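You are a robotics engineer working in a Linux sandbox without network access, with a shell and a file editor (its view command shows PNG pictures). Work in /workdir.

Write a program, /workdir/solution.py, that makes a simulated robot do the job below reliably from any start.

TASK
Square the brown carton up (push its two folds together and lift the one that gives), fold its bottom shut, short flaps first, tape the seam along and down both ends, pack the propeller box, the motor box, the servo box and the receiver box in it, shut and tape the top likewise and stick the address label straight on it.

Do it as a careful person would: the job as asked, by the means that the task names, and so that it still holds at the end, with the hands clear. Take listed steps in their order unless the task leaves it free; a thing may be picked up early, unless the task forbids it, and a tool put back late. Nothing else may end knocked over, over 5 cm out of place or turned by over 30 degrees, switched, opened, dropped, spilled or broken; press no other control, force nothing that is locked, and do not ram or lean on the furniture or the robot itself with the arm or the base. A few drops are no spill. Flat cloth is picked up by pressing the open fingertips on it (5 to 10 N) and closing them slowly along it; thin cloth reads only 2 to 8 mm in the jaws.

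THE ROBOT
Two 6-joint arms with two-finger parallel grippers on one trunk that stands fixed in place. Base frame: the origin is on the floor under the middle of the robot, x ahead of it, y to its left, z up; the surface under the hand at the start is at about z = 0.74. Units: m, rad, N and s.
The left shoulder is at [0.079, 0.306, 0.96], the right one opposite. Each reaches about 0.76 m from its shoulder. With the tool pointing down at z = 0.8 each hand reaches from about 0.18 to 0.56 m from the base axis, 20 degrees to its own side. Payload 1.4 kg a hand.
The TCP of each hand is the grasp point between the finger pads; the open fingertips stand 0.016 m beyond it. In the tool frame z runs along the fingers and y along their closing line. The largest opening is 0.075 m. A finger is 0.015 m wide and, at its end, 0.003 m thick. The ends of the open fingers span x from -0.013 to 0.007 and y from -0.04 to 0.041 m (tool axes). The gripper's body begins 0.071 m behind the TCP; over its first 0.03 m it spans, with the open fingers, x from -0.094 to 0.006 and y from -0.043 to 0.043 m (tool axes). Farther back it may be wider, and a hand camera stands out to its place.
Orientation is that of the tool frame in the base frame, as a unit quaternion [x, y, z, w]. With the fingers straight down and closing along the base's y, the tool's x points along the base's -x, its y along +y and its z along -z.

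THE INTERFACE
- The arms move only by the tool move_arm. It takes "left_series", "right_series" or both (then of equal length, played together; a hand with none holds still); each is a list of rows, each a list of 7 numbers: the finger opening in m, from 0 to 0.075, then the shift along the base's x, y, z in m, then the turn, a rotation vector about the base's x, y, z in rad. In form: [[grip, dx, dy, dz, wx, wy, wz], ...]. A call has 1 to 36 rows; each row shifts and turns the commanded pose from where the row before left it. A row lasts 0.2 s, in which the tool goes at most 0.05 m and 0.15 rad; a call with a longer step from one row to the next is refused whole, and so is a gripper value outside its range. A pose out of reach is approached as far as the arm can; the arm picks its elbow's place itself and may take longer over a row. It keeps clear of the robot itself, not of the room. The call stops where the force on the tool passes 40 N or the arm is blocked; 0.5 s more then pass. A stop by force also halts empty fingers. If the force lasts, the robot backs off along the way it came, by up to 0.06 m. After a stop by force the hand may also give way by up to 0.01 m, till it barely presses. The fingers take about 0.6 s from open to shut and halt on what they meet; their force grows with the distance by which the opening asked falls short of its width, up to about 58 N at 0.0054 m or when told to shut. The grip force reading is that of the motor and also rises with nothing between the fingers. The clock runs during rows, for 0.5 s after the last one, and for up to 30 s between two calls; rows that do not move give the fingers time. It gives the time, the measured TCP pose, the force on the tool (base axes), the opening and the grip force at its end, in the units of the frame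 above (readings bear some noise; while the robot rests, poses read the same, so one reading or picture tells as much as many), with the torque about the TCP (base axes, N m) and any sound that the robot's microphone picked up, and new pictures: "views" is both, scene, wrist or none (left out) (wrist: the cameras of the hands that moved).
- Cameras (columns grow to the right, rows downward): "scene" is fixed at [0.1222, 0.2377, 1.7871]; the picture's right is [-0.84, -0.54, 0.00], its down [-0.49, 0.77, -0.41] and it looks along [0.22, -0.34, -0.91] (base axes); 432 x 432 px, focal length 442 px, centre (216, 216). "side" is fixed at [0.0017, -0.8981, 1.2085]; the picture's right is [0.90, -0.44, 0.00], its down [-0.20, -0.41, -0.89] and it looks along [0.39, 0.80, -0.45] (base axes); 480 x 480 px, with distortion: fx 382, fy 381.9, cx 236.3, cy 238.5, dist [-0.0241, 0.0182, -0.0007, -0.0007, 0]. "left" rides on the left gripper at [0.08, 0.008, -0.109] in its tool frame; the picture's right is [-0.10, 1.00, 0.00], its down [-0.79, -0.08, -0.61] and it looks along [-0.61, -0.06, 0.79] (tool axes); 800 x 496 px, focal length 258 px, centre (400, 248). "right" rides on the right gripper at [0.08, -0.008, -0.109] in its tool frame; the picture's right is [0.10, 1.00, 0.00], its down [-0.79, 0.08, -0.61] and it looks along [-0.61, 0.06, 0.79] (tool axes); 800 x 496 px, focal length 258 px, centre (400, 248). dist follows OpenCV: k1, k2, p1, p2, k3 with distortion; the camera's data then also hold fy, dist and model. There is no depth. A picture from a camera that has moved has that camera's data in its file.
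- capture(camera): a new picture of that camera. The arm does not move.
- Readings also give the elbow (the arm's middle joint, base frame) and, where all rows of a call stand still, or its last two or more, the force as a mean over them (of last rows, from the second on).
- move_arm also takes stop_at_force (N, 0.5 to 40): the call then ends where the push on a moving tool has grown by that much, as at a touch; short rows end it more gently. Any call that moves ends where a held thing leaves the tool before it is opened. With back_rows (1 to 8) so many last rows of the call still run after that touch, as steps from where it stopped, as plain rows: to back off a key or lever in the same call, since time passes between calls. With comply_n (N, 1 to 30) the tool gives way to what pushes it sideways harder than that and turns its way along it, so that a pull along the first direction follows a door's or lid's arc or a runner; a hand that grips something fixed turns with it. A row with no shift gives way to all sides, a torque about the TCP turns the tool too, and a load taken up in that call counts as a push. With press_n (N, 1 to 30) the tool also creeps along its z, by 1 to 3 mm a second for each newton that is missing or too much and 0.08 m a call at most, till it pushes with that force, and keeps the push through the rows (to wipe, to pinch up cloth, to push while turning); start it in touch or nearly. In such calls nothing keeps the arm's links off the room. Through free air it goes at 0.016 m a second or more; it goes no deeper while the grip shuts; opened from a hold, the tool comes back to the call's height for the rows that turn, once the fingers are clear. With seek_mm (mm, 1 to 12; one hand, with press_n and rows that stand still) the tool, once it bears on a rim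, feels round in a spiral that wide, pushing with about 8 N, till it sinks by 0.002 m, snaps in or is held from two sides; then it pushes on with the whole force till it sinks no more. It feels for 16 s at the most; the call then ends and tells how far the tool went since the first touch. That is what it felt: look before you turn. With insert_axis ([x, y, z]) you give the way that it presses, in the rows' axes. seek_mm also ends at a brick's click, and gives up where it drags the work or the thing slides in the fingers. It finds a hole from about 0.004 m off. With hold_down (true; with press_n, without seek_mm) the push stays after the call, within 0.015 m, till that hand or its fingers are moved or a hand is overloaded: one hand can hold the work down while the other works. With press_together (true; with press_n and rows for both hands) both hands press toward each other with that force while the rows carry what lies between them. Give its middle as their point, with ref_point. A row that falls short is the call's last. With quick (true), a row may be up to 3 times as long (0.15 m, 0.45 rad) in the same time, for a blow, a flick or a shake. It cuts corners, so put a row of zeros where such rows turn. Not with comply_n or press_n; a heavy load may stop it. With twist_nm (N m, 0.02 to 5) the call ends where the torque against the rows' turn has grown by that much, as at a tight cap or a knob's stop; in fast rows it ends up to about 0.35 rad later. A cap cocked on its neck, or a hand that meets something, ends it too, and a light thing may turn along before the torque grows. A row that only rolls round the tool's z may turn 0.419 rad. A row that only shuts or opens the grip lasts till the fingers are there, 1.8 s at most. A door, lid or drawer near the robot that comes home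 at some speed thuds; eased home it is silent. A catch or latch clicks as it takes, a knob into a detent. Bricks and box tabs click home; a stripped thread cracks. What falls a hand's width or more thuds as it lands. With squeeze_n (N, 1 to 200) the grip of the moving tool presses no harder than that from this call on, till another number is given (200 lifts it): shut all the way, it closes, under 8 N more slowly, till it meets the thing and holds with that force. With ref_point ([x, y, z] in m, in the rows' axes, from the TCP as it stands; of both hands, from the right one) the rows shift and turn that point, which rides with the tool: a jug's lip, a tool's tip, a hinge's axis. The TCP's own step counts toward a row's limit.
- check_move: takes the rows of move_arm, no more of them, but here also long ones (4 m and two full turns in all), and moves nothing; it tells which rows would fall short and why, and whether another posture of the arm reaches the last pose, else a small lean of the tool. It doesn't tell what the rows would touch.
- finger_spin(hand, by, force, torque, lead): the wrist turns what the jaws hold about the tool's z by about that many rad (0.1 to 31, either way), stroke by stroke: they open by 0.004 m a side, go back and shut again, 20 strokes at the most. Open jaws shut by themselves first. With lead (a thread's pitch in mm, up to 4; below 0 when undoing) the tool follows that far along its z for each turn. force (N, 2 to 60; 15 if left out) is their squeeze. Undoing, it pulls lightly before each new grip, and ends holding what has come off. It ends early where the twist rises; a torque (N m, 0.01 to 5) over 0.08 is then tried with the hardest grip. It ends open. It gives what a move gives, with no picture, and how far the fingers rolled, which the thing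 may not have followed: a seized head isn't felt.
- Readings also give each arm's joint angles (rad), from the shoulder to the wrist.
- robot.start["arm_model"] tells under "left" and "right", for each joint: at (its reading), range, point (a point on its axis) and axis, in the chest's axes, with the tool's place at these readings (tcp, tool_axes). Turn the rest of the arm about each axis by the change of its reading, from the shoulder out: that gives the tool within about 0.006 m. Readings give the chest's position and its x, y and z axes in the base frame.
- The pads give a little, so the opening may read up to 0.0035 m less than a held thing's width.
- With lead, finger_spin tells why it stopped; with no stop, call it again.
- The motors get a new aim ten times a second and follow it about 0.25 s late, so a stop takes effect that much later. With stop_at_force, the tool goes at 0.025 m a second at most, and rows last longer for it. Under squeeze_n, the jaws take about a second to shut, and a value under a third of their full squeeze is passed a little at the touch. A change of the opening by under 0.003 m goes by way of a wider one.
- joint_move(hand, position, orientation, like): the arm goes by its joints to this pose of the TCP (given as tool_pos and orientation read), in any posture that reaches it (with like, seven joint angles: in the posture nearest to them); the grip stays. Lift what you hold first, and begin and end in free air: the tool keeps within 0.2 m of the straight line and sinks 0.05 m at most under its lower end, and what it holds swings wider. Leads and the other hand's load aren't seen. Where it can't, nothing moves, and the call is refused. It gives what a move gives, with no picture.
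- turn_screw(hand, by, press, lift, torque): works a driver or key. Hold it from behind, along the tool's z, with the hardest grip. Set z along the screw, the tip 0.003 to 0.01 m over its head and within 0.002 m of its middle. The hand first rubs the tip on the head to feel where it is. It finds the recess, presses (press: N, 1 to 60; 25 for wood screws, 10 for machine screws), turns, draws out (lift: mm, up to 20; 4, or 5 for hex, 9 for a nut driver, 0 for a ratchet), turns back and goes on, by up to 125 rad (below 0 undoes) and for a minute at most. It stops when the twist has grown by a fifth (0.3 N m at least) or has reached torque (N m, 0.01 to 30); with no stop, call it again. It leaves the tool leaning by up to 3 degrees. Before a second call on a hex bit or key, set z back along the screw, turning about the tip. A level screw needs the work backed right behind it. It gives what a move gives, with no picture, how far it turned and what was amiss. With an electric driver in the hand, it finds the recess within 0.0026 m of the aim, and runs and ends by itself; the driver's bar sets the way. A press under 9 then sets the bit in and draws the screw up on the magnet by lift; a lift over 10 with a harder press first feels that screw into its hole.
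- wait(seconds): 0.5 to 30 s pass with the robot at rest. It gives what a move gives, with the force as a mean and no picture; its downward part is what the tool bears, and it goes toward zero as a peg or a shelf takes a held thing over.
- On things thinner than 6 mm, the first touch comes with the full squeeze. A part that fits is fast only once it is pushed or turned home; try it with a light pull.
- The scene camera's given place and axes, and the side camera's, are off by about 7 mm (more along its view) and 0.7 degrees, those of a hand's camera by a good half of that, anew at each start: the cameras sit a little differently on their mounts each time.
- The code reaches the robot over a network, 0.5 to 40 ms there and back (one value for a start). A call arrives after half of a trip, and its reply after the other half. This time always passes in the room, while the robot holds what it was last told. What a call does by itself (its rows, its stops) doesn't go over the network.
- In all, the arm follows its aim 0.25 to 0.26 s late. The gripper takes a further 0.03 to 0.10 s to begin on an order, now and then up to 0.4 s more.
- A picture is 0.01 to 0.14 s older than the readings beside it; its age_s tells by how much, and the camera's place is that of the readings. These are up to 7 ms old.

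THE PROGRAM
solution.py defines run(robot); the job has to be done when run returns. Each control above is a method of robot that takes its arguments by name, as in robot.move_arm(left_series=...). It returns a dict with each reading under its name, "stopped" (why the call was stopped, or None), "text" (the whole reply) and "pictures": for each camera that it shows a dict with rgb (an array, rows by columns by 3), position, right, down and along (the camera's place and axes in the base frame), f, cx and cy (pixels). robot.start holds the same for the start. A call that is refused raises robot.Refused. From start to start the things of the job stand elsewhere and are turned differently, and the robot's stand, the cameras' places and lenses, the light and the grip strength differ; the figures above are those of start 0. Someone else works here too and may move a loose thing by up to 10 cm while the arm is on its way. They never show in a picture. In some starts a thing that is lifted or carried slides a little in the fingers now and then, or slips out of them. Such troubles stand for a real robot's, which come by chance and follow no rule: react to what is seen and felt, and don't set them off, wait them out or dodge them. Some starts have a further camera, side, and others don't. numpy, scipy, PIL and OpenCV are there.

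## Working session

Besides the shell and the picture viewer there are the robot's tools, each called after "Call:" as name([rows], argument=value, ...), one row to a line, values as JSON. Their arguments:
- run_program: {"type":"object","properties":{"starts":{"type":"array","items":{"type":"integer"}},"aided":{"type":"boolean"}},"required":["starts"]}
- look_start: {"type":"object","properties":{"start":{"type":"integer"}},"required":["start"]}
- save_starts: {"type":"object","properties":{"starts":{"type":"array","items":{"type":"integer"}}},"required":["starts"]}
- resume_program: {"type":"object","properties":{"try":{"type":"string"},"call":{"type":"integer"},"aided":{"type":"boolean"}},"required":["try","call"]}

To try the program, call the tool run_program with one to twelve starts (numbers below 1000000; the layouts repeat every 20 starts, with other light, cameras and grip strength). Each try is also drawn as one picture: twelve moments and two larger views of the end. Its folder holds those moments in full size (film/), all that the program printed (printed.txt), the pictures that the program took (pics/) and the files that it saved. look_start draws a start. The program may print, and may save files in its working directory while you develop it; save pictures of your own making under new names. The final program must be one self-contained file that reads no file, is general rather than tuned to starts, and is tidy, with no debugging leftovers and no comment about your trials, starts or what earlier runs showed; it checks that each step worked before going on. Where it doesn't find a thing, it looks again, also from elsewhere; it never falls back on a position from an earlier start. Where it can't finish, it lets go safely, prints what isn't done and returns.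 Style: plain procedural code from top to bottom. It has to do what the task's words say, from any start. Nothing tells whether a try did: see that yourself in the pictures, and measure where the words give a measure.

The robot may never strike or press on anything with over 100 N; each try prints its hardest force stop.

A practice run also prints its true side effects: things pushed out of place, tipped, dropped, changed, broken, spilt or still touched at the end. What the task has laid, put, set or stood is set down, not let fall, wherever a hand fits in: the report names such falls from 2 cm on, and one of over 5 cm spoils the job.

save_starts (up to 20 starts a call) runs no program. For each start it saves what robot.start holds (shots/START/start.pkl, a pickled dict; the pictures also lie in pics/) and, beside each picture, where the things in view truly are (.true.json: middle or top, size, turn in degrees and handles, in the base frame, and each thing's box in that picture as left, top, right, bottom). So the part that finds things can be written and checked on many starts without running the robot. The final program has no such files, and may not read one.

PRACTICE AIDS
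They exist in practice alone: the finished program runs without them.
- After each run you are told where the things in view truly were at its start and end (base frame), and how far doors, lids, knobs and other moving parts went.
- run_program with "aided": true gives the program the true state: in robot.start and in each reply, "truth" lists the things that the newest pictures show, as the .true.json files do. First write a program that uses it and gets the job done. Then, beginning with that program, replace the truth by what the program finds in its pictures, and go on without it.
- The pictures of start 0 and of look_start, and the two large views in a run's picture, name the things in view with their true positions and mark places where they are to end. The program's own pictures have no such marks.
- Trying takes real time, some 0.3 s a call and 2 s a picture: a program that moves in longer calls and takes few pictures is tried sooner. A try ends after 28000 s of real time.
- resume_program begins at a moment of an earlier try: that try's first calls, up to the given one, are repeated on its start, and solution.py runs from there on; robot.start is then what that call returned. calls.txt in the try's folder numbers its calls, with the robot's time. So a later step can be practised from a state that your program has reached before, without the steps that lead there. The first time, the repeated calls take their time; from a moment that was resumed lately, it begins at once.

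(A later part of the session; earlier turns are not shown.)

```bash
cd /workdir/dev; ./G 072_start75 311 345 | cut -c1-170; ./G 072_start75 | sed -n 18,50p | cut -c1-150
```

```text
#312 t=575 <module><_run_code 
== MARK 6 turn the carton over: call 312 t=575 wall 1 cpu 1
#313 t=578 travel<find R e=-2,-4,-1 a=2 F=-3,2,-4 g=21.9 
#315 t=580 travel<park R e=9,-2,-2 a=3 F=2,-2,-3 g=21.9 
  > spot gun [ 0.481 -0.421 -2.624] 0.28 0.10 [0.003 0.003 0.01 ] | err [263.  97.] 31 z 0.228 age 0
#317 t=583 travel<find R e=1,-5,-0 a=2 F=-3,2,-6 g=21.9 
#319 t=585 travel<park R e=9,2,-3 a=2 F=1,-2,-3 g=21.9 
  > spot gun [ 0.624 -0.341 -2.788] 0.31 0.12 [0.004 0.003 0.025] | err [406. 174.] 21 z 0.227 age 0
#321 t=589 travel<find R e=-3,-9,-16 a=7 F=-4,3,-4 g=21.9 
#323 t=592 travel<park R e=8,1,-1 a=3 F=1,-2,-3 g=21.9 
  > spot gun [ 0.436 -0.239 -2.256] 0.36 0.07 [0.002 0.002 0.009] | err [220. 276.] 52 z 0.228 age 0
#325 t=595 travel<find R e=-3,12,-6 a=4 F=-2,2,-5 g=21.9 
#327 t=597 travel<park R e=6,-3,-2 a=2 F=2,-1,-3 g=21.9 
  > spot gun [ 0.466 -0.733 -0.204] 0.36 0.32 [0.004 0.003 0.035] | err [ 251. -212.] 167 z 0.229 age 0
#329 t=600 travel<find L e=-4,5,-2 a=2 F=0,-0,2 g=14.9 
#331 t=602 travel<park L e=3,-2,-2 a=1 F=-1,-0,-1 g=14.9 
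  > spot gun [ 0.566  0.324 -3.142] 0.34 0.00 [0.02 0.02 0.3 ] | err [351. 843.] -1 z 0.228 age 0
#333 t=606 travel<find R e=-3,1,-2 a=2 F=-3,2,-5 g=21.9 
#335 t=608 travel<park R e=8,-2,-1 a=3 F=3,-2,-2 g=21.9 
  > spot gun [ 0.589 -0.637  2.314] 0.50 0.15 [0.005 0.007 0.203] | err [ 371. -120.] -46 z 0.229 age 0
Trouble: the gun is not found
  > TROUBLE the gun is not found @ find<where<make_room<turn_over<attempt
  > show trouble yaw -36 tilt 90 FB=90 RB=90
#339 t=610 withdraw<back_off L e=0,-1,-0 a=0 F=0,1,2 g=14.9 
#340 t=611 withdraw<back_off L e=0,-1,-0 a=0 F=-0,0,-0 g=30.1 
#341 t=613 withdraw<back_off L e=3,1,-0 a=1 F=-2,-1,-2 g=30.1 
#342 t=614 withdraw<back_off R e=3,-0,-1 a=1 F=1,-0,-2 g=21.9 
#343 t=615 withdraw<back_off R e=1,1,-0 a=1 F=1,-1,1 g=36.7 
#344 t=616 withdraw<back_off R e=3,-1,-0 a=1 F=-2,2,-2 g=36.7 
#345 t=617 travel<park L e=-7,-2,0 a=2 F=3,1,1 g=30.1 
371  > spot gun [ 0.222 -0.521 -3.087] 0.86 0.51 [0.001 0.002 0.012] | err [ -2. -11.] 4 z 0.049 age 0
375  > spot gun [0.501 0.309 0.   ] 0.34 0.00 [0.02 0.02 0.3 ] | err [277. 819.] -179 z 0.049 age 0
379  > spot gun [ 0.224 -0.526 -3.014] 0.69 0.86 [0.001 0.002 0.013] | err [  0. -16.] 8 z 0.049 age 0
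383  > spot propeller box [ 0.15  -0.38  -1.571] 0.35 0.00 [0.02 0.02 0.3 ] | err [43. 95.] -35 z 0.017 age 46
383  > spot propeller box [ 0.15  -0.38  -1.571] 0.31 0.00 [0.02 0.02 0.3 ] | err [43. 95.] -35 z 0.017 age 46
387  > spot propeller box [ 0.145 -0.18  -1.571] 0.28 0.00 [0.02 0.02 0.3 ] | err [ 54. 293.] -40 z 0.017 age 0
387  > spot propeller box [ 0.145 -0.2   -1.571] 0.27 0.00 [0.02 0.02 0.3 ] | err [ 54. 273.] -40 z 0.017 age 0
391  > spot propeller box [ 0.145 -0.215 -1.571] 0.31 0.00 [0.02 0.02 0.3 ] | err [ 54. 258.] -40 z 0.017 age 3
391  > spot propeller box [ 0.145 -0.2   -1.571] 0.31 0.00 [0.02 0.02 0.3 ] | err [ 54. 273.] -40 z 0.017 age 3
395  > spot propeller box [ 0.15  -0.36  -1.571] 0.31 0.00 [0.02 0.02 0.3 ] | err [ 59. 113.] -40 z 0.017 age 0
395  > spot propeller box [ 0.15  -0.355 -1.571] 0.29 0.00 [0.02 0.02 0.3 ] | err [ 59. 118.] -40 z 0.017 age 0
399  > spot propeller box [ 0.145  0.085 -1.571] 0.37 0.00 [0.02 0.02 0.3 ] | err [ 54. 558.] -40 z 0.017 age 0
399  > spot propeller box [ 0.145  0.095 -1.571] 0.37 0.00 [0.02 0.02 0.3 ] | err [ 54. 568.] -40 z 0.017 age 0
403  > spot propeller box [ 0.515 -0.715  0.524] 0.33 0.00 [0.02 0.02 0.3 ] | err [ 424. -242.] 80 z 0.017 age 0
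403  > spot propeller box [ 0.52  -0.71   0.524] 0.33 0.00 [0.02 0.02 0.3 ] | err [ 429. -237.] 80 z 0.017 age 0
403Trouble: the propeller box is not found
403  > TROUBLE the propeller box is not found @ find<where<make_room<turn_over<attempt
405  > show trouble yaw -36 tilt 90 FB=90 RB=90
422  > carton 0.450 -0.093 yaw 53.8 sh -1 up [90 90 90 90] lo [0 1 0 0]  share 0.86 | TRUE mid 0.448 -0.095 0.136 yaw -36 tilt 90 BB=90 FB=90 LB=93 LW
426  > spot propeller box [ 0.15  -0.38  -1.571] 0.33 0.00 [0.02 0.02 0.3 ] | err [59. 93.] -40 z 0.017 age 8
426  > spot propeller box [ 0.15  -0.38  -1.571] 0.30 0.00 [0.02 0.02 0.3 ] | err [59. 93.] -40 z 0.017 age 8
430  > spot propeller box [ 0.15  -0.245 -1.571] 0.26 0.00 [0.02 0.02 0.3 ] | err [ 59. 228.] -40 z 0.017 age 0
430  > spot propeller box [ 0.15  -0.235 -1.571] 0.27 0.00 [0.02 0.02 0.3 ] | err [ 59. 238.] -40 z 0.017 age 0
434  > spot propeller box [ 0.145 -0.23  -1.571] 0.30 0.00 [0.02 0.02 0.3 ] | err [ 54. 243.] -40 z 0.017 age 3
434  > spot propeller box [ 0.15  -0.235 -1.571] 0.31 0.00 [0.02 0.02 0.3 ] | err [ 59. 238.] -40 z 0.017 age 3
438  > spot propeller box [ 0.15  -0.36  -1.571] 0.31 0.00 [0.02 0.02 0.3 ] | err [ 59. 113.] -40 z 0.017 age 0
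438  > spot propeller box [ 0.15  -0.355 -1.571] 0.29 0.00 [0.02 0.02 0.3 ] | err [ 59. 118.] -40 z 0.017 age 0
442  > spot propeller box [ 0.145  0.085 -1.571] 0.37 0.00 [0.02 0.02 0.3 ] | err [ 54. 558.] -40 z 0.017 age 0
442  > spot propeller box [ 0.145  0.095 -1.571] 0.37 0.00 [0.02 0.02 0.3 ] | err [ 54. 568.] -40 z 0.017 age 0
446  > spot propeller box [ 0.49 -0.73  0.  ] 0.34 0.00 [0.02 0.02 0.3 ] | err [ 399. -257.] 50 z 0.017 age 0
446  > spot propeller box [ 0.495 -0.73   0.524] 0.32 0.00 [0.02 0.02 0.3 ] | err [ 404. -257.] 80 z 0.017 age 0
446Trouble: the propeller box is not found
446  > TROUBLE the propeller box is not found @ find<where<make_room<turn_over<attempt
```

View /workdir/runs/072_start75/film.png

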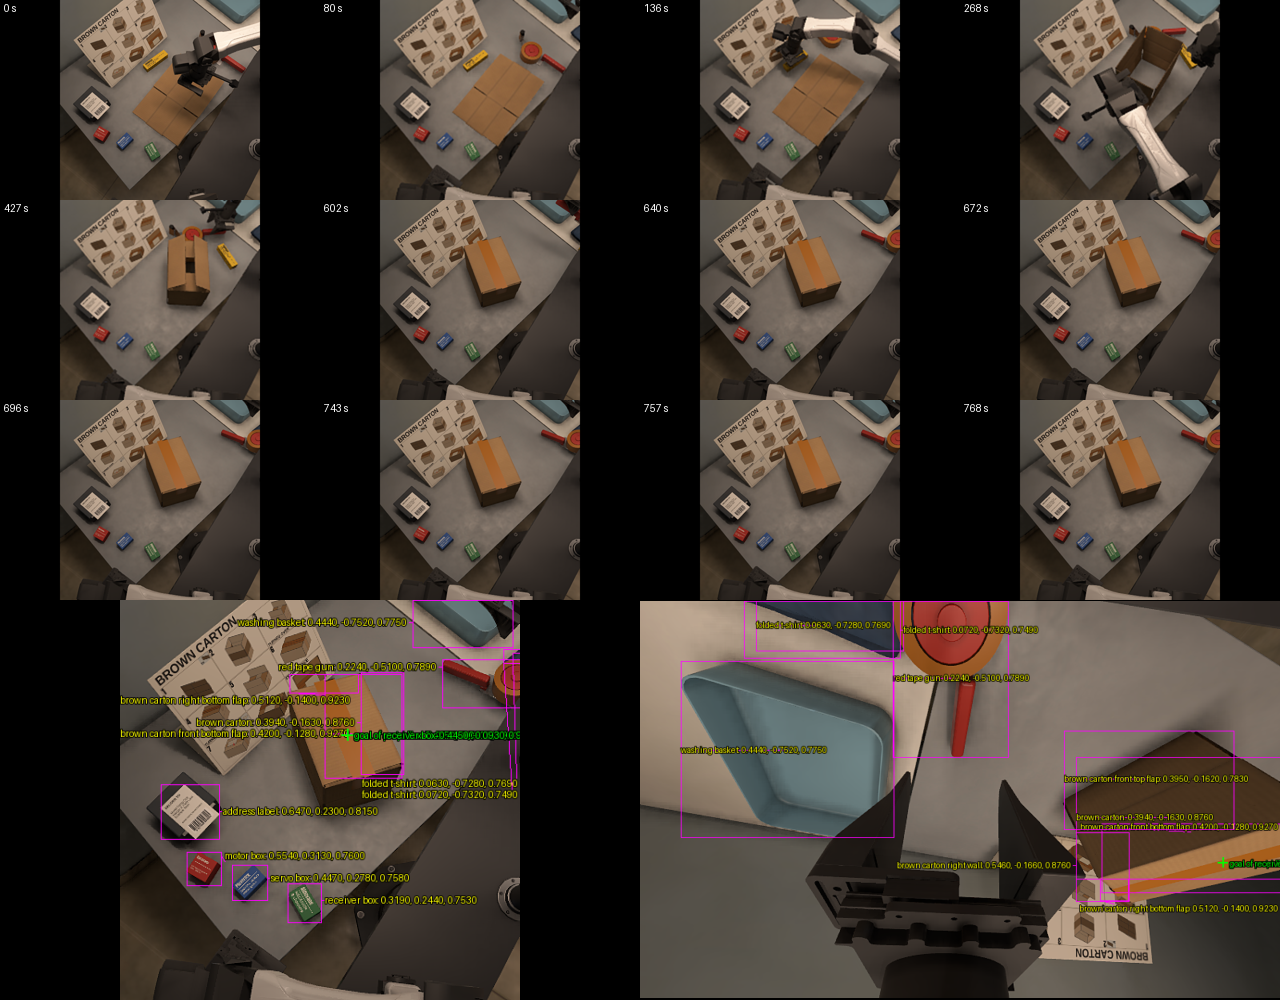

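```bash
cd /workdir/dev; time ./D "4 24 3 0" "7 8 10 13" | cut -c1-300 | head -50
```

```text
== 4 t=955 calls=432 cpu=62 gun:r(180, 0, 0)->[ 280 -580]-0 pro:r(0, 0, 0)->[ 500 -460]60 ser:r(0, 0, 0)->[ 200 -480]90 [-12,0] [0,0] rec:l(180, 0, 0)->[280  80]30 (0,90)
== 4 t=956 calls=432 cpu=56 gun:r(180, 0, 0)->[ 280 -580]-0 pro:r(0, 0, 0)->[ 500 -460]60 ser:r(0, 0, 0)->[ 200 -480]90 [-12,0] [0,0] rec:l(180, 0, 0)->[280  80]30 (0,90)
== 3 t=941 calls=427 cpu=82 gun:r(180, 0, 0)->[ 520 -500]40 pro:r(180, -10, -8)->[ 300 -480]120 [12,0] mot:r(270, -20, 0)->[ 280 -300]30 ser:l(0, 0, 0)->[360  80]-0 rec:l(180, 0, 0)->[360  80]-0 (-10,90)
== 0 t=975 calls=444 cpu=52 gun:r(180, 0, 0)->[ 240 -640]-10 pro:r(0, 0, 0)->[ 480 -600]90 mot:l(180, 0, 0)->[280  60]30 rec:r(180, 0, 0)->[ 200 -520]60 [0,0] [12,0] ser:l(180, 0, 0)->[300  80]30 (-20,90)
== 7 t=954 calls=443 cpu=58 gun:r(180, -15, 0)->[ 220 -540]-10 pro:r(0, 0, 0)->[ 440 -540]150 mot:l(0, 0, 0)->[300 120]-0 [0,-12] [12,0] ser:l(180, -10, 0)->[280  80]-0 rec:l(180, 0, 0)->[280  80]-0 (0,90)
== 8 t=951 calls=442 cpu=53 gun:r(180, -15, 0)->[ 260 -500]-0 pro:r(180, 0, 0)->[ 480 -480]90 [0,-6] [-6,6] mot:l(90, 0, 0)->[260  80]30 ser:l(180, 0, 0)->[240 100]90 rec:l(180, 0, 0)->[280  80]30 (-20,90)
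== 10 t=915 calls=413 cpu=55 gun:r(180, -10, 0)->[ 260 -540]-0 pro:r(180, 0, 0)->[ 480 -540]90 [0,0] ser:l(0, 0, 0)->[320  80]-0 rec:l(0, 0, 0)->[320  80]-0 (0,90)
== 13 t=950 calls=431 cpu=63 gun:r(180, -15, 0)->[ 260 -540]-0 pro:r(0, 0, 0)->[ 500 -460]60 [6,-12] [6,6] ser:l(0, 10, 0)->[320  80]-0 rec:l(0, 0, 0)->[320  80]-0 (0,90)
carry<clamp_and_carry<turn_over l motor box 4:2 24:2
clamp_and_carry<turn_over l motor box 4:2 24:2
let_up<tape_off<tape_seam b arms 4:1 24:1 3:1 0:1
let_up<tape_off<tape_seam b arms 7:1 8:1 10:1 13:1
lower<stow<pack r carton 4:-5 24:-5 3:-5 0:-5
lower<stow<pack r carton 7:-5 8:-5 10:-5 13:-5
press_down<tape_off<tape_seam b arms 4:1 24:1 3:1 0:1
press_down<tape_off<tape_seam b arms 7:1 8:0 10:1 13:1
push_folds<drag<square_up r stand 4:-12 24:-12
release<put<move l motor box 0:-1
release<put<move l motor box 7:-1 8:-1
release<put<move l receiver box 4:-0 24:-0 3:-0
release<put<move l receiver box 7:-0 8:-0 10:-0 13:-0
release<put<move l servo box 3:-1 0:-1
release<put<move l servo box 7:-1 8:-1 10:-1 13:-1
release<put<move r gun 7:-6 8:-6 10:-5 13:-6
release<put<move r motor box 3:-1
release<put<move r propeller box 4:-1 24:-1 3:-1 0:-1
release<put<move r propeller box 7:-1 8:-1 10:-1 13:-1
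release<put<move r receiver box 0:-0
release<put<move r servo box 4:-1 24:-1
release<stow<pack r carton 4:-5 24:-5 3:-5
release<stow<pack r carton 7:-5 8:-5 10:-5 13:-5
roll<tape_off<tape_seam r stand 4:1 24:1
sink<meet_folds<drag r gun 13:2
sink<meet_folds<drag r gun 4:2 24:2
sink<meet_folds<drag r stand 4:2 24:2
sink<meet_folds<open_up r gun 4:3 24:3
take<move<make_room r stand 3:1
take<move<make_room r stand 7:-1 8:-2 13:0
real	4m13.258s
user	7m44.423s
sys	0m3.998s
```

```bash
cd /workdir/dev; python3 build.py dev - 0; rm -rf ../tmp/dev_073; mkdir ../tmp/dev_073; cp *.py ../tmp/dev_073/; df -h /workdir | tail -1
```

```text
2372 lines
/dev/vda        252G  6.3G   75G   8% /
```

Call:
run_program(starts=[80,83,84,87,88,90,93,95,96,97,98,99], aided=true)

```text
start 80: the program ran to its end; ended at 520 s after 366 calls; force stops 0; side effects: none; picture: runs/073_start80/film.png
truly, at the start (base frame, m): brown carton middle [0.351, -0.188, 0.742], turned -103.0 degrees; propeller box middle [0.527, -0.315, 0.757], turned -105.0 degrees; brown carton inside top [0.307, -0.179, 0.828], turned -103.0 degrees; motor box middle [0.255, -0.001, 0.76], turned -68.0 degrees; servo box middle [0.357, 0.136, 0.758], turned -91.0 degrees; receiver box middle [0.425, 0.016, 0.753], turned 159.0 degrees; address label middle [0.531, 0.043, 0.815], turned -103.0 degrees; brown carton back wall middle [0.314, -0.354, 0.752], turned to 178.0 degrees (shut 90.0, open 0.0); brown carton back bottom flap middle [0.222, -0.334, 0.752], turned to 0.0 degrees (shut 90.0, open 0.0); brown carton front bottom flap middle [0.259, -0.168, 0.742], turned to 0.0 degrees (shut 90.0, open 0.0); brown carton left wall middle [0.359, -0.154, 0.749], turned to 2.0 degrees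 (shut 90.0, open 0.0); brown carton left bottom flap middle [0.271, -0.134, 0.749], turned to 0.0 degrees (shut 90.0, open 0.0); brown carton back top flap middle [0.405, -0.375, 0.752], turned to 0.0 degrees (shut 90.0, open 0.0); brown carton front top flap middle [0.443, -0.209, 0.742], turned to 0.0 degrees (shut 90.0, open 0.0); brown carton left top flap middle [0.446, -0.174, 0.749], turned to 0.0 degrees (shut 90.0, open 0.0); red tape gun middle [0.29, -0.611, 0.769], turned -3.0 degrees
truly, at the end (base frame, m): brown carton middle [0.385, -0.152, 0.742], turned -103.0 degrees; propeller box middle [0.5, -0.496, 0.757], turned -120.0 degrees; brown carton inside top [0.342, -0.143, 0.828], turned -103.0 degrees; motor box middle [0.279, 0.058, 0.76], turned 30.0 degrees; servo box middle [0.357, 0.136, 0.758], turned -91.0 degrees; receiver box middle [0.2, -0.518, 0.753], turned -180.0 degrees; address label middle [0.531, 0.043, 0.815], turned -103.0 degrees; red tape gun middle [0.29, -0.611, 0.769], turned -3.0 degrees; brown carton right wall middle [0.341, -0.352, 0.752], turned to 6.9 degrees (shut 90.0, open 0.0); brown carton right bottom flap middle [0.253, -0.332, 0.752], turned to 0.4 degrees (shut 90.0, open 0.0); brown carton back wall middle [0.349, -0.317, 0.766], turned to 173.1 degrees (shut 90.0, open 0.0); brown carton back bottom flap middle [0.257, -0.297, 0.766], turned to -0.4 degrees (shut 90.0, open 0.0); brown carton right top flap middle [0.429, -0.371, 0.752], turned to 0.3 degrees (shut 90.0, open 0.0); brown carton back top flap middle [0.44, -0.337, 0.766], turned to -0.2 degrees (shut 90.0, open 0.0); brown carton front bottom flap middle [0.294, -0.132, 0.742], turned to 0.2 degrees (shut 90.0, open 0.0); brown carton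 front top flap middle [0.477, -0.173, 0.742], turned to 0.3 degrees (shut 90.0, open 0.0)
truly, parts that move: brown carton back wall turns from 90 (shut) to 0 (open) degrees: 178 at the start, 142.5 to 178 on the way, 173.1 at the end; brown carton back bottom flap turns from 90 (shut) to 0 (open) degrees: 0 at the start, -0.5 to 0 on the way, -0.4 at the end; brown carton front bottom flap turns from 90 (shut) to 0 (open) degrees: 0 at the start, 0 to 0.5 on the way, 0.2 at the end; brown carton left wall turns from 90 (shut) to 0 (open) degrees: 2 at the start, 2 to 37.5 on the way, 6.9 at the end; brown carton left bottom flap turns from 90 (shut) to 0 (open) degrees: 0 at the start, -0.2 to 0.3 on the way, 0.2 at the end; brown carton back top flap turns from 90 (shut) to 0 (open) degrees: 0 at the start, -0.3 to 0 on the way, -0.2 at the end; brown carton front top flap turns from 90 (shut) to 0 (open) degrees: 0 at the start, 0 to 0.6 on the way, 0.3 at the end; brown carton left top flap turns from 90 (shut) to 0 (open) degrees: 0 at the start, -0.3 to 0.4 on the way, 0.1 at the end
call 131 trouble: an arm fell short @ push_folds<drag<square_up
call 201 trouble: an arm fell short @ push_folds<open_up<square_up
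call 271 trouble: the fold does not give @ open_up<square_up
call 312 trouble: an arm fell short @ push_folds<open_up<square_up
call 354 trouble: the fold does not give @ open_up<square_up
NOT DONE 1 square the carton up
end: call 366 t 519.7 wall 618 mid 0.367 -0.234 0.014 yaw -103 tilt 0

start 83: the program ran to its end; ended at 1364 s after 777 calls; force stops 0; side effects: none; picture: runs/073_start83/film.png
truly, at the start (base frame, m): brown carton middle [0.467, -0.09, 0.742], turned -109.0 degrees; propeller box middle [0.627, -0.215, 0.757], turned -105.0 degrees; brown carton inside top [0.424, -0.076, 0.828], turned -109.0 degrees; motor box middle [0.373, 0.153, 0.76], turned 88.0 degrees; servo box middle [0.468, 0.234, 0.758], turned -178.0 degrees; receiver box middle [0.479, 0.101, 0.753], turned 39.0 degrees; address label middle [0.668, 0.096, 0.815], turned -81.0 degrees; brown carton back bottom flap middle [0.323, -0.221, 0.752], turned to 0.0 degrees (shut 90.0, open 0.0); brown carton front bottom flap middle [0.378, -0.06, 0.742], turned to 0.0 degrees (shut 90.0, open 0.0); brown carton right bottom flap middle [0.315, -0.255, 0.745], turned to -0.0 degrees (shut 90.0, open 0.0); brown carton left bottom flap middle [0.393, -0.028, 0.749], turned to 0.0 degrees (shut 90.0, open 0.0); brown carton back wall middle [0.412, -0.251, 0.752], turned to 178.0 degrees (shut 90.0, open 0.0); brown carton left wall middle [0.478, -0.057, 0.749], turned to 2.0 degrees (shut 90.0, open 0.0); brown carton back top flap middle [0.5, -0.282, 0.752], turned to 0.0 degrees (shut 90.0, open 0.0); brown carton front top flap middle [0.555, -0.121, 0.742], turned to 0.0 degrees (shut 90.0, open 0.0); brown carton left top flap middle [0.563,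 -0.086, 0.749], turned to 0.0 degrees (shut 90.0, open 0.0)
truly, at the end (base frame, m): brown carton middle [0.467, -0.12, 0.792], turned -64.0 degrees; address label middle [0.427, -0.136, 0.845], turned -156.0 degrees; red tape gun middle [0.335, -0.456, 0.769], turned 30.0 degrees; brown carton right top flap middle [0.423, -0.231, 0.839], turned to 90.0 degrees (shut 90.0, open 0.0); brown carton right wall middle [0.443, -0.27, 0.792], turned to 88.0 degrees (shut 90.0, open 0.0); brown carton back wall middle [0.313, -0.2, 0.792], turned to 92.0 degrees (shut 90.0, open 0.0); brown carton back top flap middle [0.352, -0.182, 0.843], turned to 89.9 degrees (shut 90.0, open 0.0); brown carton back bottom flap middle [0.352, -0.182, 0.742], turned to 90.0 degrees (shut 90.0, open 0.0); folded t-shirt middle [0.113, -0.827, 0.769], turned 169.0 degrees; brown carton front top flap middle [0.428, -0.139, 0.843], turned to 90.2 degrees (shut 90.0, open 0.0); folded t-shirt middle [0.122, -0.832, 0.749], turned 166.0 degrees; brown carton left top flap middle [0.357, -0.089, 0.839], turned to 90.0 degrees (shut 90.0, open 0.0)
truly, parts that move: brown carton back bottom flap turns from 90 (shut) to 0 (open) degrees: 0 at the start, -1.1 to 90.3 on the way, 90 at the end; brown carton front bottom flap turns from 90 (shut) to 0 (open) degrees: 0 at the start, -1.5 to 90.3 on the way, 90 at the end; brown carton right bottom flap turns from 90 (shut) to 0 (open) degrees: -0 at the start, -1.2 to 149.2 on the way, 89.7 at the end; brown carton left bottom flap turns from 90 (shut) to 0 (open) degrees: 0 at the start, -21.1 to 151.8 on the way, 89.7 at the end; brown carton back wall turns from 90 (shut) to 0 (open) degrees: 178 at the start, 45 to 178 on the way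, 92 at the end; brown carton left wall turns from 90 (shut) to 0 (open) degrees: 2 at the start, 2 to 135 on the way, 88 at the end; brown carton back top flap turns from 90 (shut) to 0 (open) degrees: 0 at the start, -0.5 to 90.3 on the way, 89.9 at the end; brown carton front top flap turns from 90 (shut) to 0 (open) degrees: 0 at the start, -1.5 to 90.3 on the way, 90.2 at the end
end: call 777 t 1362.3 wall 1646 mid 0.390 -0.160 0.052 yaw -64 tilt 90 BB=90 BT=90 FB=90 FT=90 LB=90 LT=90 LW=88 RT=90

start 84: the program ran to its end; ended at 1324 s after 761 calls; force stops 0; side effects: none; picture: runs/073_start84/film.png
truly, at the start (base frame, m): brown carton middle [0.309, -0.138, 0.742], turned -98.0 degrees; propeller box middle [0.517, -0.166, 0.757], turned -112.0 degrees; brown carton inside top [0.265, -0.132, 0.828], turned -98.0 degrees; motor box middle [0.308, 0.058, 0.76], turned -105.0 degrees; servo box middle [0.384, 0.044, 0.758], turned -103.0 degrees; receiver box middle [0.338, 0.188, 0.753], turned -91.0 degrees; address label middle [0.549, 0.084, 0.815], turned -116.0 degrees; brown carton back wall middle [0.286, -0.306, 0.752], turned to 178.0 degrees (shut 90.0, open 0.0); brown carton front top flap middle [0.402, -0.151, 0.742], turned to 0.0 degrees (shut 90.0, open 0.0); brown carton left wall middle [0.314, -0.103, 0.749], turned to 2.0 degrees (shut 90.0, open 0.0); brown carton back top flap middle [0.379, -0.319, 0.752], turned to 0.0 degrees (shut 90.0, open 0.0); brown carton left top flap middle [0.403, -0.115, 0.749], turned to 0.0 degrees (shut 90.0, open 0.0); brown carton right wall middle [0.281, -0.341, 0.745], turned to 2.0 degrees (shut 90.0, open 0.0); brown carton front bottom flap middle [0.216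, -0.125, 0.742], turned to 0.0 degrees (shut 90.0, open 0.0); brown carton back bottom flap middle [0.193, -0.293, 0.752], turned to 0.0 degrees (shut 90.0, open 0.0); brown carton left bottom flap middle [0.225, -0.091, 0.749], turned to 0.0 degrees (shut 90.0, open 0.0)
truly, at the end (base frame, m): brown carton middle [0.462, -0.137, 0.792], turned -64.0 degrees; address label middle [0.422, -0.158, 0.845], turned -154.0 degrees; red tape gun middle [0.235, -0.605, 0.769], turned -12.0 degrees; brown carton right top flap middle [0.418, -0.249, 0.839], turned to 89.9 degrees (shut 90.0, open 0.0); brown carton right wall middle [0.438, -0.287, 0.792], turned to 87.9 degrees (shut 90.0, open 0.0); brown carton back top flap middle [0.347, -0.199, 0.843], turned to 89.8 degrees (shut 90.0, open 0.0); brown carton back wall middle [0.308, -0.218, 0.792], turned to 92.1 degrees (shut 90.0, open 0.0); brown carton front top flap middle [0.423, -0.156, 0.843], turned to 90.2 degrees (shut 90.0, open 0.0); brown carton left top flap middle [0.352, -0.106, 0.839], turned to 89.9 degrees (shut 90.0, open 0.0)
truly, parts that move: brown carton back wall turns from 90 (shut) to 0 (open) degrees: 178 at the start, 45 to 178 on the way, 92.1 at the end; brown carton front top flap turns from 90 (shut) to 0 (open) degrees: 0 at the start, -1.5 to 90.3 on the way, 90.2 at the end; brown carton left wall turns from 90 (shut) to 0 (open) degrees: 2 at the start, 2 to 135 on the way, 87.9 at the end; brown carton back top flap turns from 90 (shut) to 0 (open) degrees: 0 at the start, -0.9 to 90.3 on the way, 89.8 at the end; brown carton left top flap turns from 90 (shut) to 0 (open) degrees: 0 at the start, 0 to 91.4 on the way, 89.9 at the end; brown carton right wall turns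 from 90 (shut) to 0 (open) degrees: 2 at the start, 2 to 135 on the way, 87.9 at the end; brown carton front bottom flap turns from 90 (shut) to 0 (open) degrees: 0 at the start, -1.5 to 90.3 on the way, 90 at the end; brown carton back bottom flap turns from 90 (shut) to 0 (open) degrees: 0 at the start, -0.9 to 90.3 on the way, 90 at the end
end: call 761 t 1322.6 wall 1644 mid 0.385 -0.177 0.052 yaw -64 tilt 90 BT=90 FT=90 LT=90 LW=88 RT=90

start 87: the program ran to its end; ended at 1383 s after 809 calls; force stops 0; side effects: none; picture: runs/073_start87/film.png
truly, at the start (base frame, m): brown carton middle [0.351, -0.088, 0.742], turned -103.0 degrees; propeller box middle [0.527, -0.215, 0.757], turned -105.0 degrees; brown carton inside top [0.307, -0.079, 0.828], turned -103.0 degrees; motor box middle [0.418, 0.087, 0.76], turned 64.0 degrees; servo box middle [0.278, 0.229, 0.758], turned 13.0 degrees; receiver box middle [0.435, 0.237, 0.753], turned 56.0 degrees; address label middle [0.531, 0.143, 0.815], turned -103.0 degrees; brown carton left wall middle [0.359, -0.054, 0.749], turned to 2.0 degrees (shut 90.0, open 0.0); brown carton front bottom flap middle [0.259, -0.068, 0.742], turned to 0.0 degrees (shut 90.0, open 0.0); brown carton left bottom flap middle [0.271, -0.034, 0.749], turned to 0.0 degrees (shut 90.0, open 0.0); brown carton back wall middle [0.314, -0.254, 0.752], turned to 178.0 degrees (shut 90.0, open 0.0); brown carton back bottom flap middle [0.222, -0.234, 0.752], turned to 0.0 degrees (shut 90.0, open 0.0); label feeder middle [0.557, 0.137, 0.777], turned -103.0 degrees; brown carton front top flap middle [0.443, -0.109, 0.742], turned to 0.0 degrees (shut 90.0, open 0.0); brown carton left top flap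 middle [0.446, -0.074, 0.749], turned to 0.0 degrees (shut 90.0, open 0.0); brown carton back top flap middle [0.405, -0.275, 0.752], turned to 0.0 degrees (shut 90.0, open 0.0)
truly, at the end (base frame, m): brown carton middle [0.468, -0.132, 0.792], turned -65.0 degrees; address label middle [0.429, -0.152, 0.845], turned -154.0 degrees; red tape gun middle [0.234, -0.531, 0.769], turned -11.0 degrees; brown carton right top flap middle [0.423, -0.244, 0.839], turned to 90.0 degrees (shut 90.0, open 0.0); brown carton right wall middle [0.443, -0.282, 0.792], turned to 87.7 degrees (shut 90.0, open 0.0); brown carton back top flap middle [0.353, -0.194, 0.843], turned to 89.9 degrees (shut 90.0, open 0.0); brown carton back wall middle [0.314, -0.213, 0.792], turned to 92.3 degrees (shut 90.0, open 0.0); brown carton back bottom flap middle [0.353, -0.194, 0.742], turned to 90.0 degrees (shut 90.0, open 0.0); brown carton front top flap middle [0.429, -0.151, 0.843], turned to 90.3 degrees (shut 90.0, open 0.0); brown carton left top flap middle [0.359, -0.101, 0.839], turned to 90.0 degrees (shut 90.0, open 0.0); washing basket middle [0.394, -0.852, 0.775], turned 167.0 degrees; brown carton front bottom flap middle [0.429, -0.151, 0.742], turned to 90.0 degrees (shut 90.0, open 0.0); label feeder middle [0.557, 0.137, 0.777], turned -103.0 degrees
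truly, parts that move: brown carton left wall turns from 90 (shut) to 0 (open) degrees: 2 at the start, 2 to 135 on the way, 87.7 at the end; brown carton front bottom flap turns from 90 (shut) to 0 (open) degrees: 0 at the start, -1.5 to 90.3 on the way, 90 at the end; brown carton left bottom flap turns from 90 (shut) to 0 (open) degrees: 0 at the start, -20.9 to 149.4 on the way, 89.8 at the end; brown carton back wall turns from 90 (shut) to 0 (open) degrees: 178 at the start, 45 to 178 on the way, 92.3 at the end; brown carton back bottom flap turns from 90 (shut) to 0 (open) degrees: 0 at the start, -0.4 to 90.3 on the way, 90 at the end; brown carton front top flap turns from 90 (shut) to 0 (open) degrees: 0 at the start, -1.5 to 90.3 on the way, 90.3 at the end; brown carton left top flap turns from 90 (shut) to 0 (open) degrees: 0 at the start, 0 to 95.8 on the way, 90 at the end; brown carton back top flap turns from 90 (shut) to 0 (open) degrees: 0 at the start, -0.6 to 90.3 on the way, 89.9 at the end
end: call 809 t 1381.5 wall 1673 mid 0.391 -0.172 0.052 yaw -65 tilt 90 BB=90 BT=90 FB=90 FT=90 LT=90 LW=88 RT=90

start 88: the program ran to its end; ended at 1161 s after 709 calls; force stops 0; side effects: none; picture: runs/073_start88/film.png
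truly, at the start (base frame, m): brown carton middle [0.351, -0.056, 0.742], turned -99.0 degrees; propeller box middle [0.506, -0.287, 0.757], turned 75.0 degrees; brown carton inside top [0.307, -0.05, 0.828], turned -99.0 degrees; motor box middle [0.358, 0.148, 0.76], turned 3.0 degrees; servo box middle [0.315, 0.269, 0.758], turned -63.0 degrees; receiver box middle [0.422, 0.234, 0.753], turned 88.0 degrees; address label middle [0.544, 0.153, 0.815], turned -71.0 degrees; brown carton back wall middle [0.325, -0.224, 0.752], turned to 178.0 degrees (shut 90.0, open 0.0); brown carton left wall middle [0.356, -0.022, 0.749], turned to 2.0 degrees (shut 90.0, open 0.0); brown carton front bottom flap middle [0.258, -0.042, 0.742], turned to 0.0 degrees (shut 90.0, open 0.0); brown carton left bottom flap middle [0.267, -0.008, 0.749], turned to 0.0 degrees (shut 90.0, open 0.0); brown carton back bottom flap middle [0.232, -0.21, 0.752], turned to 0.0 degrees (shut 90.0, open 0.0); brown carton right wall middle [0.32, -0.259, 0.745], turned to 2.0 degrees (shut 90.0, open 0.0); brown carton front top flap middle [0.444, -0.07, 0.742], turned to 0.0 degrees (shut 90.0, open 0.0); label feeder middle [0.568, 0.162, 0.777], turned -71.0 degrees; brown carton left top flap middle [0.445, -0.035, 0.749], turned to 0.0 degrees (shut 90.0, open 0.0)
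truly, at the end (base frame, m): brown carton middle [0.462, -0.098, 0.792], turned -63.0 degrees; propeller box middle [0.424, -0.107, 0.764], turned 117.0 degrees; motor box middle [0.36, -0.138, 0.766], turned -154.0 degrees; servo box middle [0.361, -0.145, 0.803], turned 120.0 degrees; receiver box middle [0.417, -0.11, 0.794], turned 117.0 degrees; address label middle [0.544, 0.153, 0.815], turned -71.0 degrees; red tape gun middle [0.387, -0.418, 0.769], turned 39.0 degrees; brown carton back top flap middle [0.31, -0.181, 0.886], turned to 0.1 degrees (shut 90.0, open 0.0); brown carton right top flap middle [0.421, -0.211, 0.847], turned to 79.4 degrees (shut 90.0, open 0.0); brown carton right wall middle [0.441, -0.248, 0.792], turned to 87.7 degrees (shut 90.0, open 0.0); brown carton back wall middle [0.31, -0.181, 0.792], turned to 92.3 degrees (shut 90.0, open 0.0); brown carton right bottom flap middle [0.42, -0.21, 0.745], turned to 89.8 degrees (shut 90.0, open 0.0); washing basket middle [0.394, -0.802, 0.775], turned 167.0 degrees; brown carton back bottom flap middle [0.349, -0.162, 0.742], turned to 90.0 degrees (shut 90.0, open 0.0); folded t-shirt middle [0.013, -0.777, 0.769], turned 169.0 degrees; folded t-shirt middle [0.022, -0.782, 0.749], turned 166.0 degrees
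truly, parts that move: brown carton back wall turns from 90 (shut) to 0 (open) degrees: 178 at the start, 45 to 178 on the way, 92.3 at the end; brown carton left wall turns from 90 (shut) to 0 (open) degrees: 2 at the start, 2 to 135 on the way, 87.7 at the end; brown carton front bottom flap turns from 90 (shut) to 0 (open) degrees: 0 at the start, -1.5 to 90.3 on the way, 90.1 at the end; brown carton left bottom flap turns from 90 (shut) to 0 (open) degrees: 0 at the start, -20.5 to 150.5 on the way, 89.8 at the end; brown carton back bottom flap turns from 90 (shut) to 0 (open) degrees: 0 at the start, -0.5 to 90.3 on the way, 90 at the end; brown carton right wall turns from 90 (shut) to 0 (open) degrees: 2 at the start, 2 to 135 on the way, 87.7 at the end; brown carton front top flap turns from 90 (shut) to 0 (open) degrees: 0 at the start, -1.9 to 1.4 on the way, -1.4 at the end; brown carton left top flap turns from 90 (shut) to 0 (open) degrees: 0 at the start, 0 to 97.4 on the way, 57.7 at the end
call 643 trouble: a short flap still stands up @ short_flaps
call 670 trouble: the carton has moved @ check_unmoved<fold_short<short_flaps
call 697 trouble: the carton has moved @ check_unmoved<fold_short<short_flaps
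NOT DONE 8 fold the top's short flaps
end: call 709 t 1161.0 wall 1317 mid 0.386 -0.140 0.052 yaw -63 tilt 90 RB=90 RT=79

start 90: the program ran to its end; ended at 1355 s after 773 calls; force stops 0; side effects: none; picture: runs/073_start90/film.png
truly, at the start (base frame, m): brown carton middle [0.422, -0.099, 0.742], turned -108.0 degrees; propeller box middle [0.577, -0.215, 0.757], turned -105.0 degrees; brown carton inside top [0.38, -0.085, 0.828], turned -108.0 degrees; motor box middle [0.362, 0.115, 0.76], turned 8.0 degrees; servo box middle [0.414, 0.247, 0.758], turned 129.0 degrees; receiver box middle [0.487, 0.118, 0.753], turned 122.0 degrees; address label middle [0.629, 0.135, 0.815], turned -130.0 degrees; brown carton back wall middle [0.368, -0.26, 0.752], turned to 178.0 degrees (shut 90.0, open 0.0); brown carton back bottom flap middle [0.279, -0.231, 0.752], turned to 0.0 degrees (shut 90.0, open 0.0); brown carton right wall middle [0.357, -0.294, 0.745], turned to 2.0 degrees (shut 90.0, open 0.0); brown carton back top flap middle [0.457, -0.29, 0.752], turned to 0.0 degrees (shut 90.0, open 0.0); brown carton right bottom flap middle [0.272, -0.265, 0.745], turned to -0.0 degrees (shut 90.0, open 0.0); brown carton front bottom flap middle [0.333, -0.07, 0.742], turned to 0.0 degrees (shut 90.0, open 0.0); brown carton left wall middle [0.433, -0.066, 0.749], turned to 2.0 degrees (shut 90.0, open 0.0); brown carton left bottom flap middle [0.348, -0.038, 0.749], turned to 0.0 degrees (shut 90.0, open 0.0); brown carton front top flap middle [0.511, -0.129, 0.742], turned to 0.0 degrees (shut 90.0, open 0.0)
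truly, at the end (base frame, m): brown carton middle [0.466, -0.115, 0.792], turned -65.0 degrees; address label middle [0.43, -0.137, 0.845], turned -155.0 degrees; red tape gun middle [0.287, -0.562, 0.769], turned -1.0 degrees; brown carton right top flap middle [0.421, -0.226, 0.839], turned to 90.0 degrees (shut 90.0, open 0.0); brown carton right wall middle [0.441, -0.264, 0.792], turned to 87.8 degrees (shut 90.0, open 0.0); brown carton back wall middle [0.312, -0.194, 0.792], turned to 92.2 degrees (shut 90.0, open 0.0); brown carton back top flap middle [0.351, -0.175, 0.843], turned to 89.9 degrees (shut 90.0, open 0.0); brown carton front top flap middle [0.427, -0.133, 0.843], turned to 90.3 degrees (shut 90.0, open 0.0); folded t-shirt middle [0.063, -0.827, 0.769], turned 169.0 degrees; folded t-shirt middle [0.072, -0.832, 0.749], turned 166.0 degrees; brown carton left top flap middle [0.357, -0.082, 0.839], turned to 90.0 degrees (shut 90.0, open 0.0)
truly, parts that move: brown carton back wall turns from 90 (shut) to 0 (open) degrees: 178 at the start, 45 to 178 on the way, 92.2 at the end; brown carton back bottom flap turns from 90 (shut) to 0 (open) degrees: 0 at the start, -0.2 to 90.3 on the way, 90 at the end; brown carton right wall turns from 90 (shut) to 0 (open) degrees: 2 at the start, 2 to 135 on the way, 87.8 at the end; brown carton back top flap turns from 90 (shut) to 0 (open) degrees: 0 at the start, 0 to 90.3 on the way, 89.9 at the end; brown carton right bottom flap turns from 90 (shut) to 0 (open) degrees: -0 at the start, -1.8 to 151.4 on the way, 89.8 at the end; brown carton front bottom flap turns from 90 (shut) to 0 (open) degrees: 0 at the start, -1.5 to 90.4 on the way, 90.1 at the end; brown carton left wall turns from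 90 (shut) to 0 (open) degrees: 2 at the start, 2 to 135 on the way, 87.8 at the end; brown carton left bottom flap turns from 90 (shut) to 0 (open) degrees: 0 at the start, -21.5 to 151.8 on the way, 89.8 at the end
end: call 773 t 1353.7 wall 1623 mid 0.389 -0.154 0.052 yaw -65 tilt 90 BT=90 FT=90 LT=90 LW=88 RT=90

start 93: the program ran to its end; ended at 1365 s after 760 calls; force stops 0; side effects: none; picture: runs/073_start93/film.png
truly, at the start (base frame, m): brown carton middle [0.367, -0.099, 0.742], turned -108.0 degrees; propeller box middle [0.525, -0.266, 0.757], turned -105.0 degrees; brown carton inside top [0.324, -0.085, 0.828], turned -108.0 degrees; motor box middle [0.359, 0.139, 0.76], turned 70.0 degrees; servo box middle [0.478, 0.086, 0.758], turned 69.0 degrees; receiver box middle [0.364, 0.245, 0.753], turned 127.0 degrees; address label middle [0.597, 0.176, 0.815], turned -113.0 degrees; brown carton left wall middle [0.377, -0.066, 0.749], turned to 2.0 degrees (shut 90.0, open 0.0); brown carton front bottom flap middle [0.277, -0.07, 0.742], turned to 0.0 degrees (shut 90.0, open 0.0); brown carton left bottom flap middle [0.292, -0.038, 0.749], turned to 0.0 degrees (shut 90.0, open 0.0); brown carton back wall middle [0.314, -0.261, 0.752], turned to 178.0 degrees (shut 90.0, open 0.0); brown carton back bottom flap middle [0.225, -0.231, 0.752], turned to 0.0 degrees (shut 90.0, open 0.0); brown carton left top flap middle [0.463, -0.094, 0.749], turned to 0.0 degrees (shut 90.0, open 0.0); brown carton front top flap middle [0.456, -0.128, 0.742], turned to 0.0 degrees (shut 90.0, open 0.0); brown carton right wall middle [0.303, -0.294, 0.745], turned to 2.0 degrees (shut 90.0, open 0.0); brown carton right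 bottom flap middle [0.217, -0.266, 0.745], turned to -0.0 degrees (shut 90.0, open 0.0)
truly, at the end (base frame, m): brown carton middle [0.474, -0.121, 0.792], turned -64.0 degrees; address label middle [0.435, -0.143, 0.845], turned -155.0 degrees; red tape gun middle [0.29, -0.569, 0.769], turned -2.0 degrees; brown carton right top flap middle [0.431, -0.233, 0.839], turned to 90.0 degrees (shut 90.0, open 0.0); brown carton right wall middle [0.451, -0.271, 0.792], turned to 87.8 degrees (shut 90.0, open 0.0); brown carton back wall middle [0.321, -0.203, 0.792], turned to 92.2 degrees (shut 90.0, open 0.0); brown carton back top flap middle [0.36, -0.184, 0.843], turned to 90.0 degrees (shut 90.0, open 0.0); brown carton front top flap middle [0.435, -0.14, 0.843], turned to 90.3 degrees (shut 90.0, open 0.0); folded t-shirt middle [0.063, -0.827, 0.769], turned 169.0 degrees; folded t-shirt middle [0.072, -0.832, 0.749], turned 166.0 degrees; brown carton left top flap middle [0.365, -0.09, 0.839], turned to 90.0 degrees (shut 90.0, open 0.0)
truly, parts that move: brown carton left wall turns from 90 (shut) to 0 (open) degrees: 2 at the start, 2 to 135 on the way, 87.8 at the end; brown carton front bottom flap turns from 90 (shut) to 0 (open) degrees: 0 at the start, 0 to 90.3 on the way, 90 at the end; brown carton left bottom flap turns from 90 (shut) to 0 (open) degrees: 0 at the start, -21.2 to 150.4 on the way, 89.8 at the end; brown carton back wall turns from 90 (shut) to 0 (open) degrees: 178 at the start, 45 to 178 on the way, 92.2 at the end; brown carton back bottom flap turns from 90 (shut) to 0 (open) degrees: 0 at the start, 0 to 90.3 on the way, 90 at the end; brown carton left top flap turns from 90 (shut) to 0 (open) degrees: 0 at the start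, 0 to 96.6 on the way, 90 at the end; brown carton front top flap turns from 90 (shut) to 0 (open) degrees: 0 at the start, -2.1 to 90.3 on the way, 90.3 at the end; brown carton right wall turns from 90 (shut) to 0 (open) degrees: 2 at the start, 2 to 135 on the way, 87.8 at the end
end: call 760 t 1363.6 wall 1706 mid 0.397 -0.162 0.052 yaw -64 tilt 90 BT=90 FT=90 LT=90 LW=88 RT=90

start 95: the program ran to its end; ended at 1383 s after 755 calls; force stops 0; side effects: none; picture: runs/073_start95/film.png
truly, at the start (base frame, m): brown carton middle [0.367, 0.035, 0.742], turned -93.0 degrees; propeller box middle [0.571, -0.143, 0.757], turned -106.0 degrees; brown carton inside top [0.323, 0.037, 0.828], turned -93.0 degrees; motor box middle [0.554, 0.313, 0.76], turned -174.0 degrees; servo box middle [0.447, 0.278, 0.758], turned -99.0 degrees; receiver box middle [0.319, 0.244, 0.753], turned 156.0 degrees; address label middle [0.647, 0.23, 0.815], turned -95.0 degrees; brown carton back bottom flap middle [0.266, -0.13, 0.752], turned to 0.0 degrees (shut 90.0, open 0.0); brown carton back wall middle [0.359, -0.135, 0.752], turned to 178.0 degrees (shut 90.0, open 0.0); brown carton front bottom flap middle [0.273, 0.039, 0.742], turned to 0.0 degrees (shut 90.0, open 0.0); brown carton right bottom flap middle [0.268, -0.166, 0.745], turned to -0.0 degrees (shut 90.0, open 0.0); brown carton left bottom flap middle [0.279, 0.074, 0.749], turned to 0.0 degrees (shut 90.0, open 0.0); brown carton right wall middle [0.358, -0.17, 0.745], turned to 2.0 degrees (shut 90.0, open 0.0); brown carton left wall middle [0.369, 0.07, 0.749], turned to 2.0 degrees (shut 90.0, open 0.0); brown carton back top flap middle [0.453, -0.139, 0.752],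 turned to 0.0 degrees (shut 90.0, open 0.0); brown carton right top flap middle [0.448, -0.174, 0.745], turned to -0.0 degrees (shut 90.0, open 0.0)
truly, at the end (base frame, m): brown carton middle [0.467, -0.105, 0.792], turned -66.0 degrees; address label middle [0.431, -0.126, 0.845], turned -155.0 degrees; red tape gun middle [0.404, -0.419, 0.769], turned 31.0 degrees; brown carton right top flap middle [0.421, -0.216, 0.839], turned to 89.9 degrees (shut 90.0, open 0.0); brown carton right wall middle [0.44, -0.255, 0.792], turned to 87.9 degrees (shut 90.0, open 0.0); folded t-shirt middle [0.063, -0.727, 0.769], turned 169.0 degrees; brown carton back top flap middle [0.351, -0.165, 0.843], turned to 89.9 degrees (shut 90.0, open 0.0); brown carton back wall middle [0.312, -0.183, 0.792], turned to 92.1 degrees (shut 90.0, open 0.0); folded t-shirt middle [0.072, -0.732, 0.749], turned 166.0 degrees; washing basket middle [0.444, -0.752, 0.775], turned 167.0 degrees; brown carton front top flap middle [0.428, -0.123, 0.843], turned to 90.2 degrees (shut 90.0, open 0.0)
truly, parts that move: brown carton back bottom flap turns from 90 (shut) to 0 (open) degrees: 0 at the start, -0.5 to 90.3 on the way, 90 at the end; brown carton back wall turns from 90 (shut) to 0 (open) degrees: 178 at the start, 45 to 178 on the way, 92.1 at the end; brown carton front bottom flap turns from 90 (shut) to 0 (open) degrees: 0 at the start, -1.5 to 90.3 on the way, 90 at the end; brown carton right bottom flap turns from 90 (shut) to 0 (open) degrees: -0 at the start, -0.9 to 147 on the way, 89.7 at the end; brown carton left bottom flap turns from 90 (shut) to 0 (open) degrees: 0 at the start, -20.2 to 146.1 on the way, 89.8 at the end; brown carton right wall turns from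 90 (shut) to 0 (open) degrees: 2 at the start, 2 to 135 on the way, 87.9 at the end; brown carton left wall turns from 90 (shut) to 0 (open) degrees: 2 at the start, 2 to 135 on the way, 87.9 at the end; brown carton back top flap turns from 90 (shut) to 0 (open) degrees: 0 at the start, -0.6 to 90.3 on the way, 89.9 at the end
end: call 755 t 1382.0 wall 1784 mid 0.390 -0.144 0.052 yaw -66 tilt 90 BB=90 BT=90 FT=90 LT=90 LW=88 RT=90

start 96: the program ran to its end; ended at 1322 s after 741 calls; force stops 0; side effects: none; picture: runs/073_start96/film.png
truly, at the start (base frame, m): brown carton middle [0.261, -0.147, 0.742], turned -93.0 degrees; propeller box middle [0.445, -0.3, 0.757], turned -107.0 degrees; brown carton inside top [0.216, -0.145, 0.828], turned -93.0 degrees; motor box middle [0.278, 0.066, 0.76], turned -82.0 degrees; servo box middle [0.362, 0.098, 0.758], turned -107.0 degrees; receiver box middle [0.272, 0.171, 0.753], turned -18.0 degrees; address label middle [0.519, 0.094, 0.815], turned -107.0 degrees; brown carton back top flap middle [0.347, -0.321, 0.752], turned to 0.0 degrees (shut 90.0, open 0.0); brown carton back wall middle [0.253, -0.316, 0.752], turned to 178.0 degrees (shut 90.0, open 0.0); brown carton right top flap middle [0.342, -0.355, 0.745], turned to -0.0 degrees (shut 90.0, open 0.0); brown carton right wall middle [0.252, -0.352, 0.745], turned to 2.0 degrees (shut 90.0, open 0.0); brown carton front top flap middle [0.355, -0.151, 0.742], turned to 0.0 degrees (shut 90.0, open 0.0); brown carton back bottom flap middle [0.159, -0.312, 0.752], turned to 0.0 degrees (shut 90.0, open 0.0); brown carton left top flap middle [0.352, -0.116, 0.749], turned to 0.0 degrees (shut 90.0, open 0.0); brown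 carton left wall middle [0.262, -0.112, 0.749], turned to 2.0 degrees (shut 90.0, open 0.0); brown carton right bottom flap middle [0.162, -0.347, 0.745], turned to -0.0 degrees (shut 90.0, open 0.0)
truly, at the end (base frame, m): brown carton middle [0.451, -0.138, 0.792], turned -62.0 degrees; address label middle [0.414, -0.162, 0.845], turned -152.0 degrees; red tape gun middle [0.304, -0.634, 0.769], turned 3.0 degrees; brown carton right top flap middle [0.413, -0.251, 0.839], turned to 90.0 degrees (shut 90.0, open 0.0); brown carton right wall middle [0.434, -0.289, 0.792], turned to 88.1 degrees (shut 90.0, open 0.0); brown carton back top flap middle [0.339, -0.205, 0.843], turned to 89.9 degrees (shut 90.0, open 0.0); brown carton back wall middle [0.301, -0.225, 0.792], turned to 91.9 degrees (shut 90.0, open 0.0); brown carton front top flap middle [0.413, -0.158, 0.843], turned to 90.2 degrees (shut 90.0, open 0.0); brown carton left top flap middle [0.34, -0.112, 0.839], turned to 90.0 degrees (shut 90.0, open 0.0); carton leaflet middle [0.647, -0.303, 0.873], turned -103.0 degrees
truly, parts that move: brown carton back top flap turns from 90 (shut) to 0 (open) degrees: 0 at the start, -0.9 to 90.3 on the way, 89.9 at the end; brown carton back wall turns from 90 (shut) to 0 (open) degrees: 178 at the start, 45 to 178 on the way, 91.9 at the end; brown carton right top flap turns from 90 (shut) to 0 (open) degrees: -0 at the start, -0 to 131.2 on the way, 90 at the end; brown carton right wall turns from 90 (shut) to 0 (open) degrees: 2 at the start, 2 to 135 on the way, 88.1 at the end; brown carton front top flap turns from 90 (shut) to 0 (open) degrees: 0 at the start, -1.5 to 90.3 on the way, 90.2 at the end; brown carton back bottom flap turns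 from 90 (shut) to 0 (open) degrees: 0 at the start, -0.2 to 90.3 on the way, 90 at the end; brown carton left top flap turns from 90 (shut) to 0 (open) degrees: 0 at the start, 0 to 92.6 on the way, 90 at the end; brown carton left wall turns from 90 (shut) to 0 (open) degrees: 2 at the start, 2 to 135 on the way, 88.1 at the end
end: call 741 t 1320.5 wall 1566 mid 0.376 -0.181 0.052 yaw -62 tilt 90 BT=90 FT=90 LT=90 LW=88 RT=90

start 97: the program ran to its end; ended at 1524 s after 813 calls; force stops 0; side effects: none; picture: runs/073_start97/film.png
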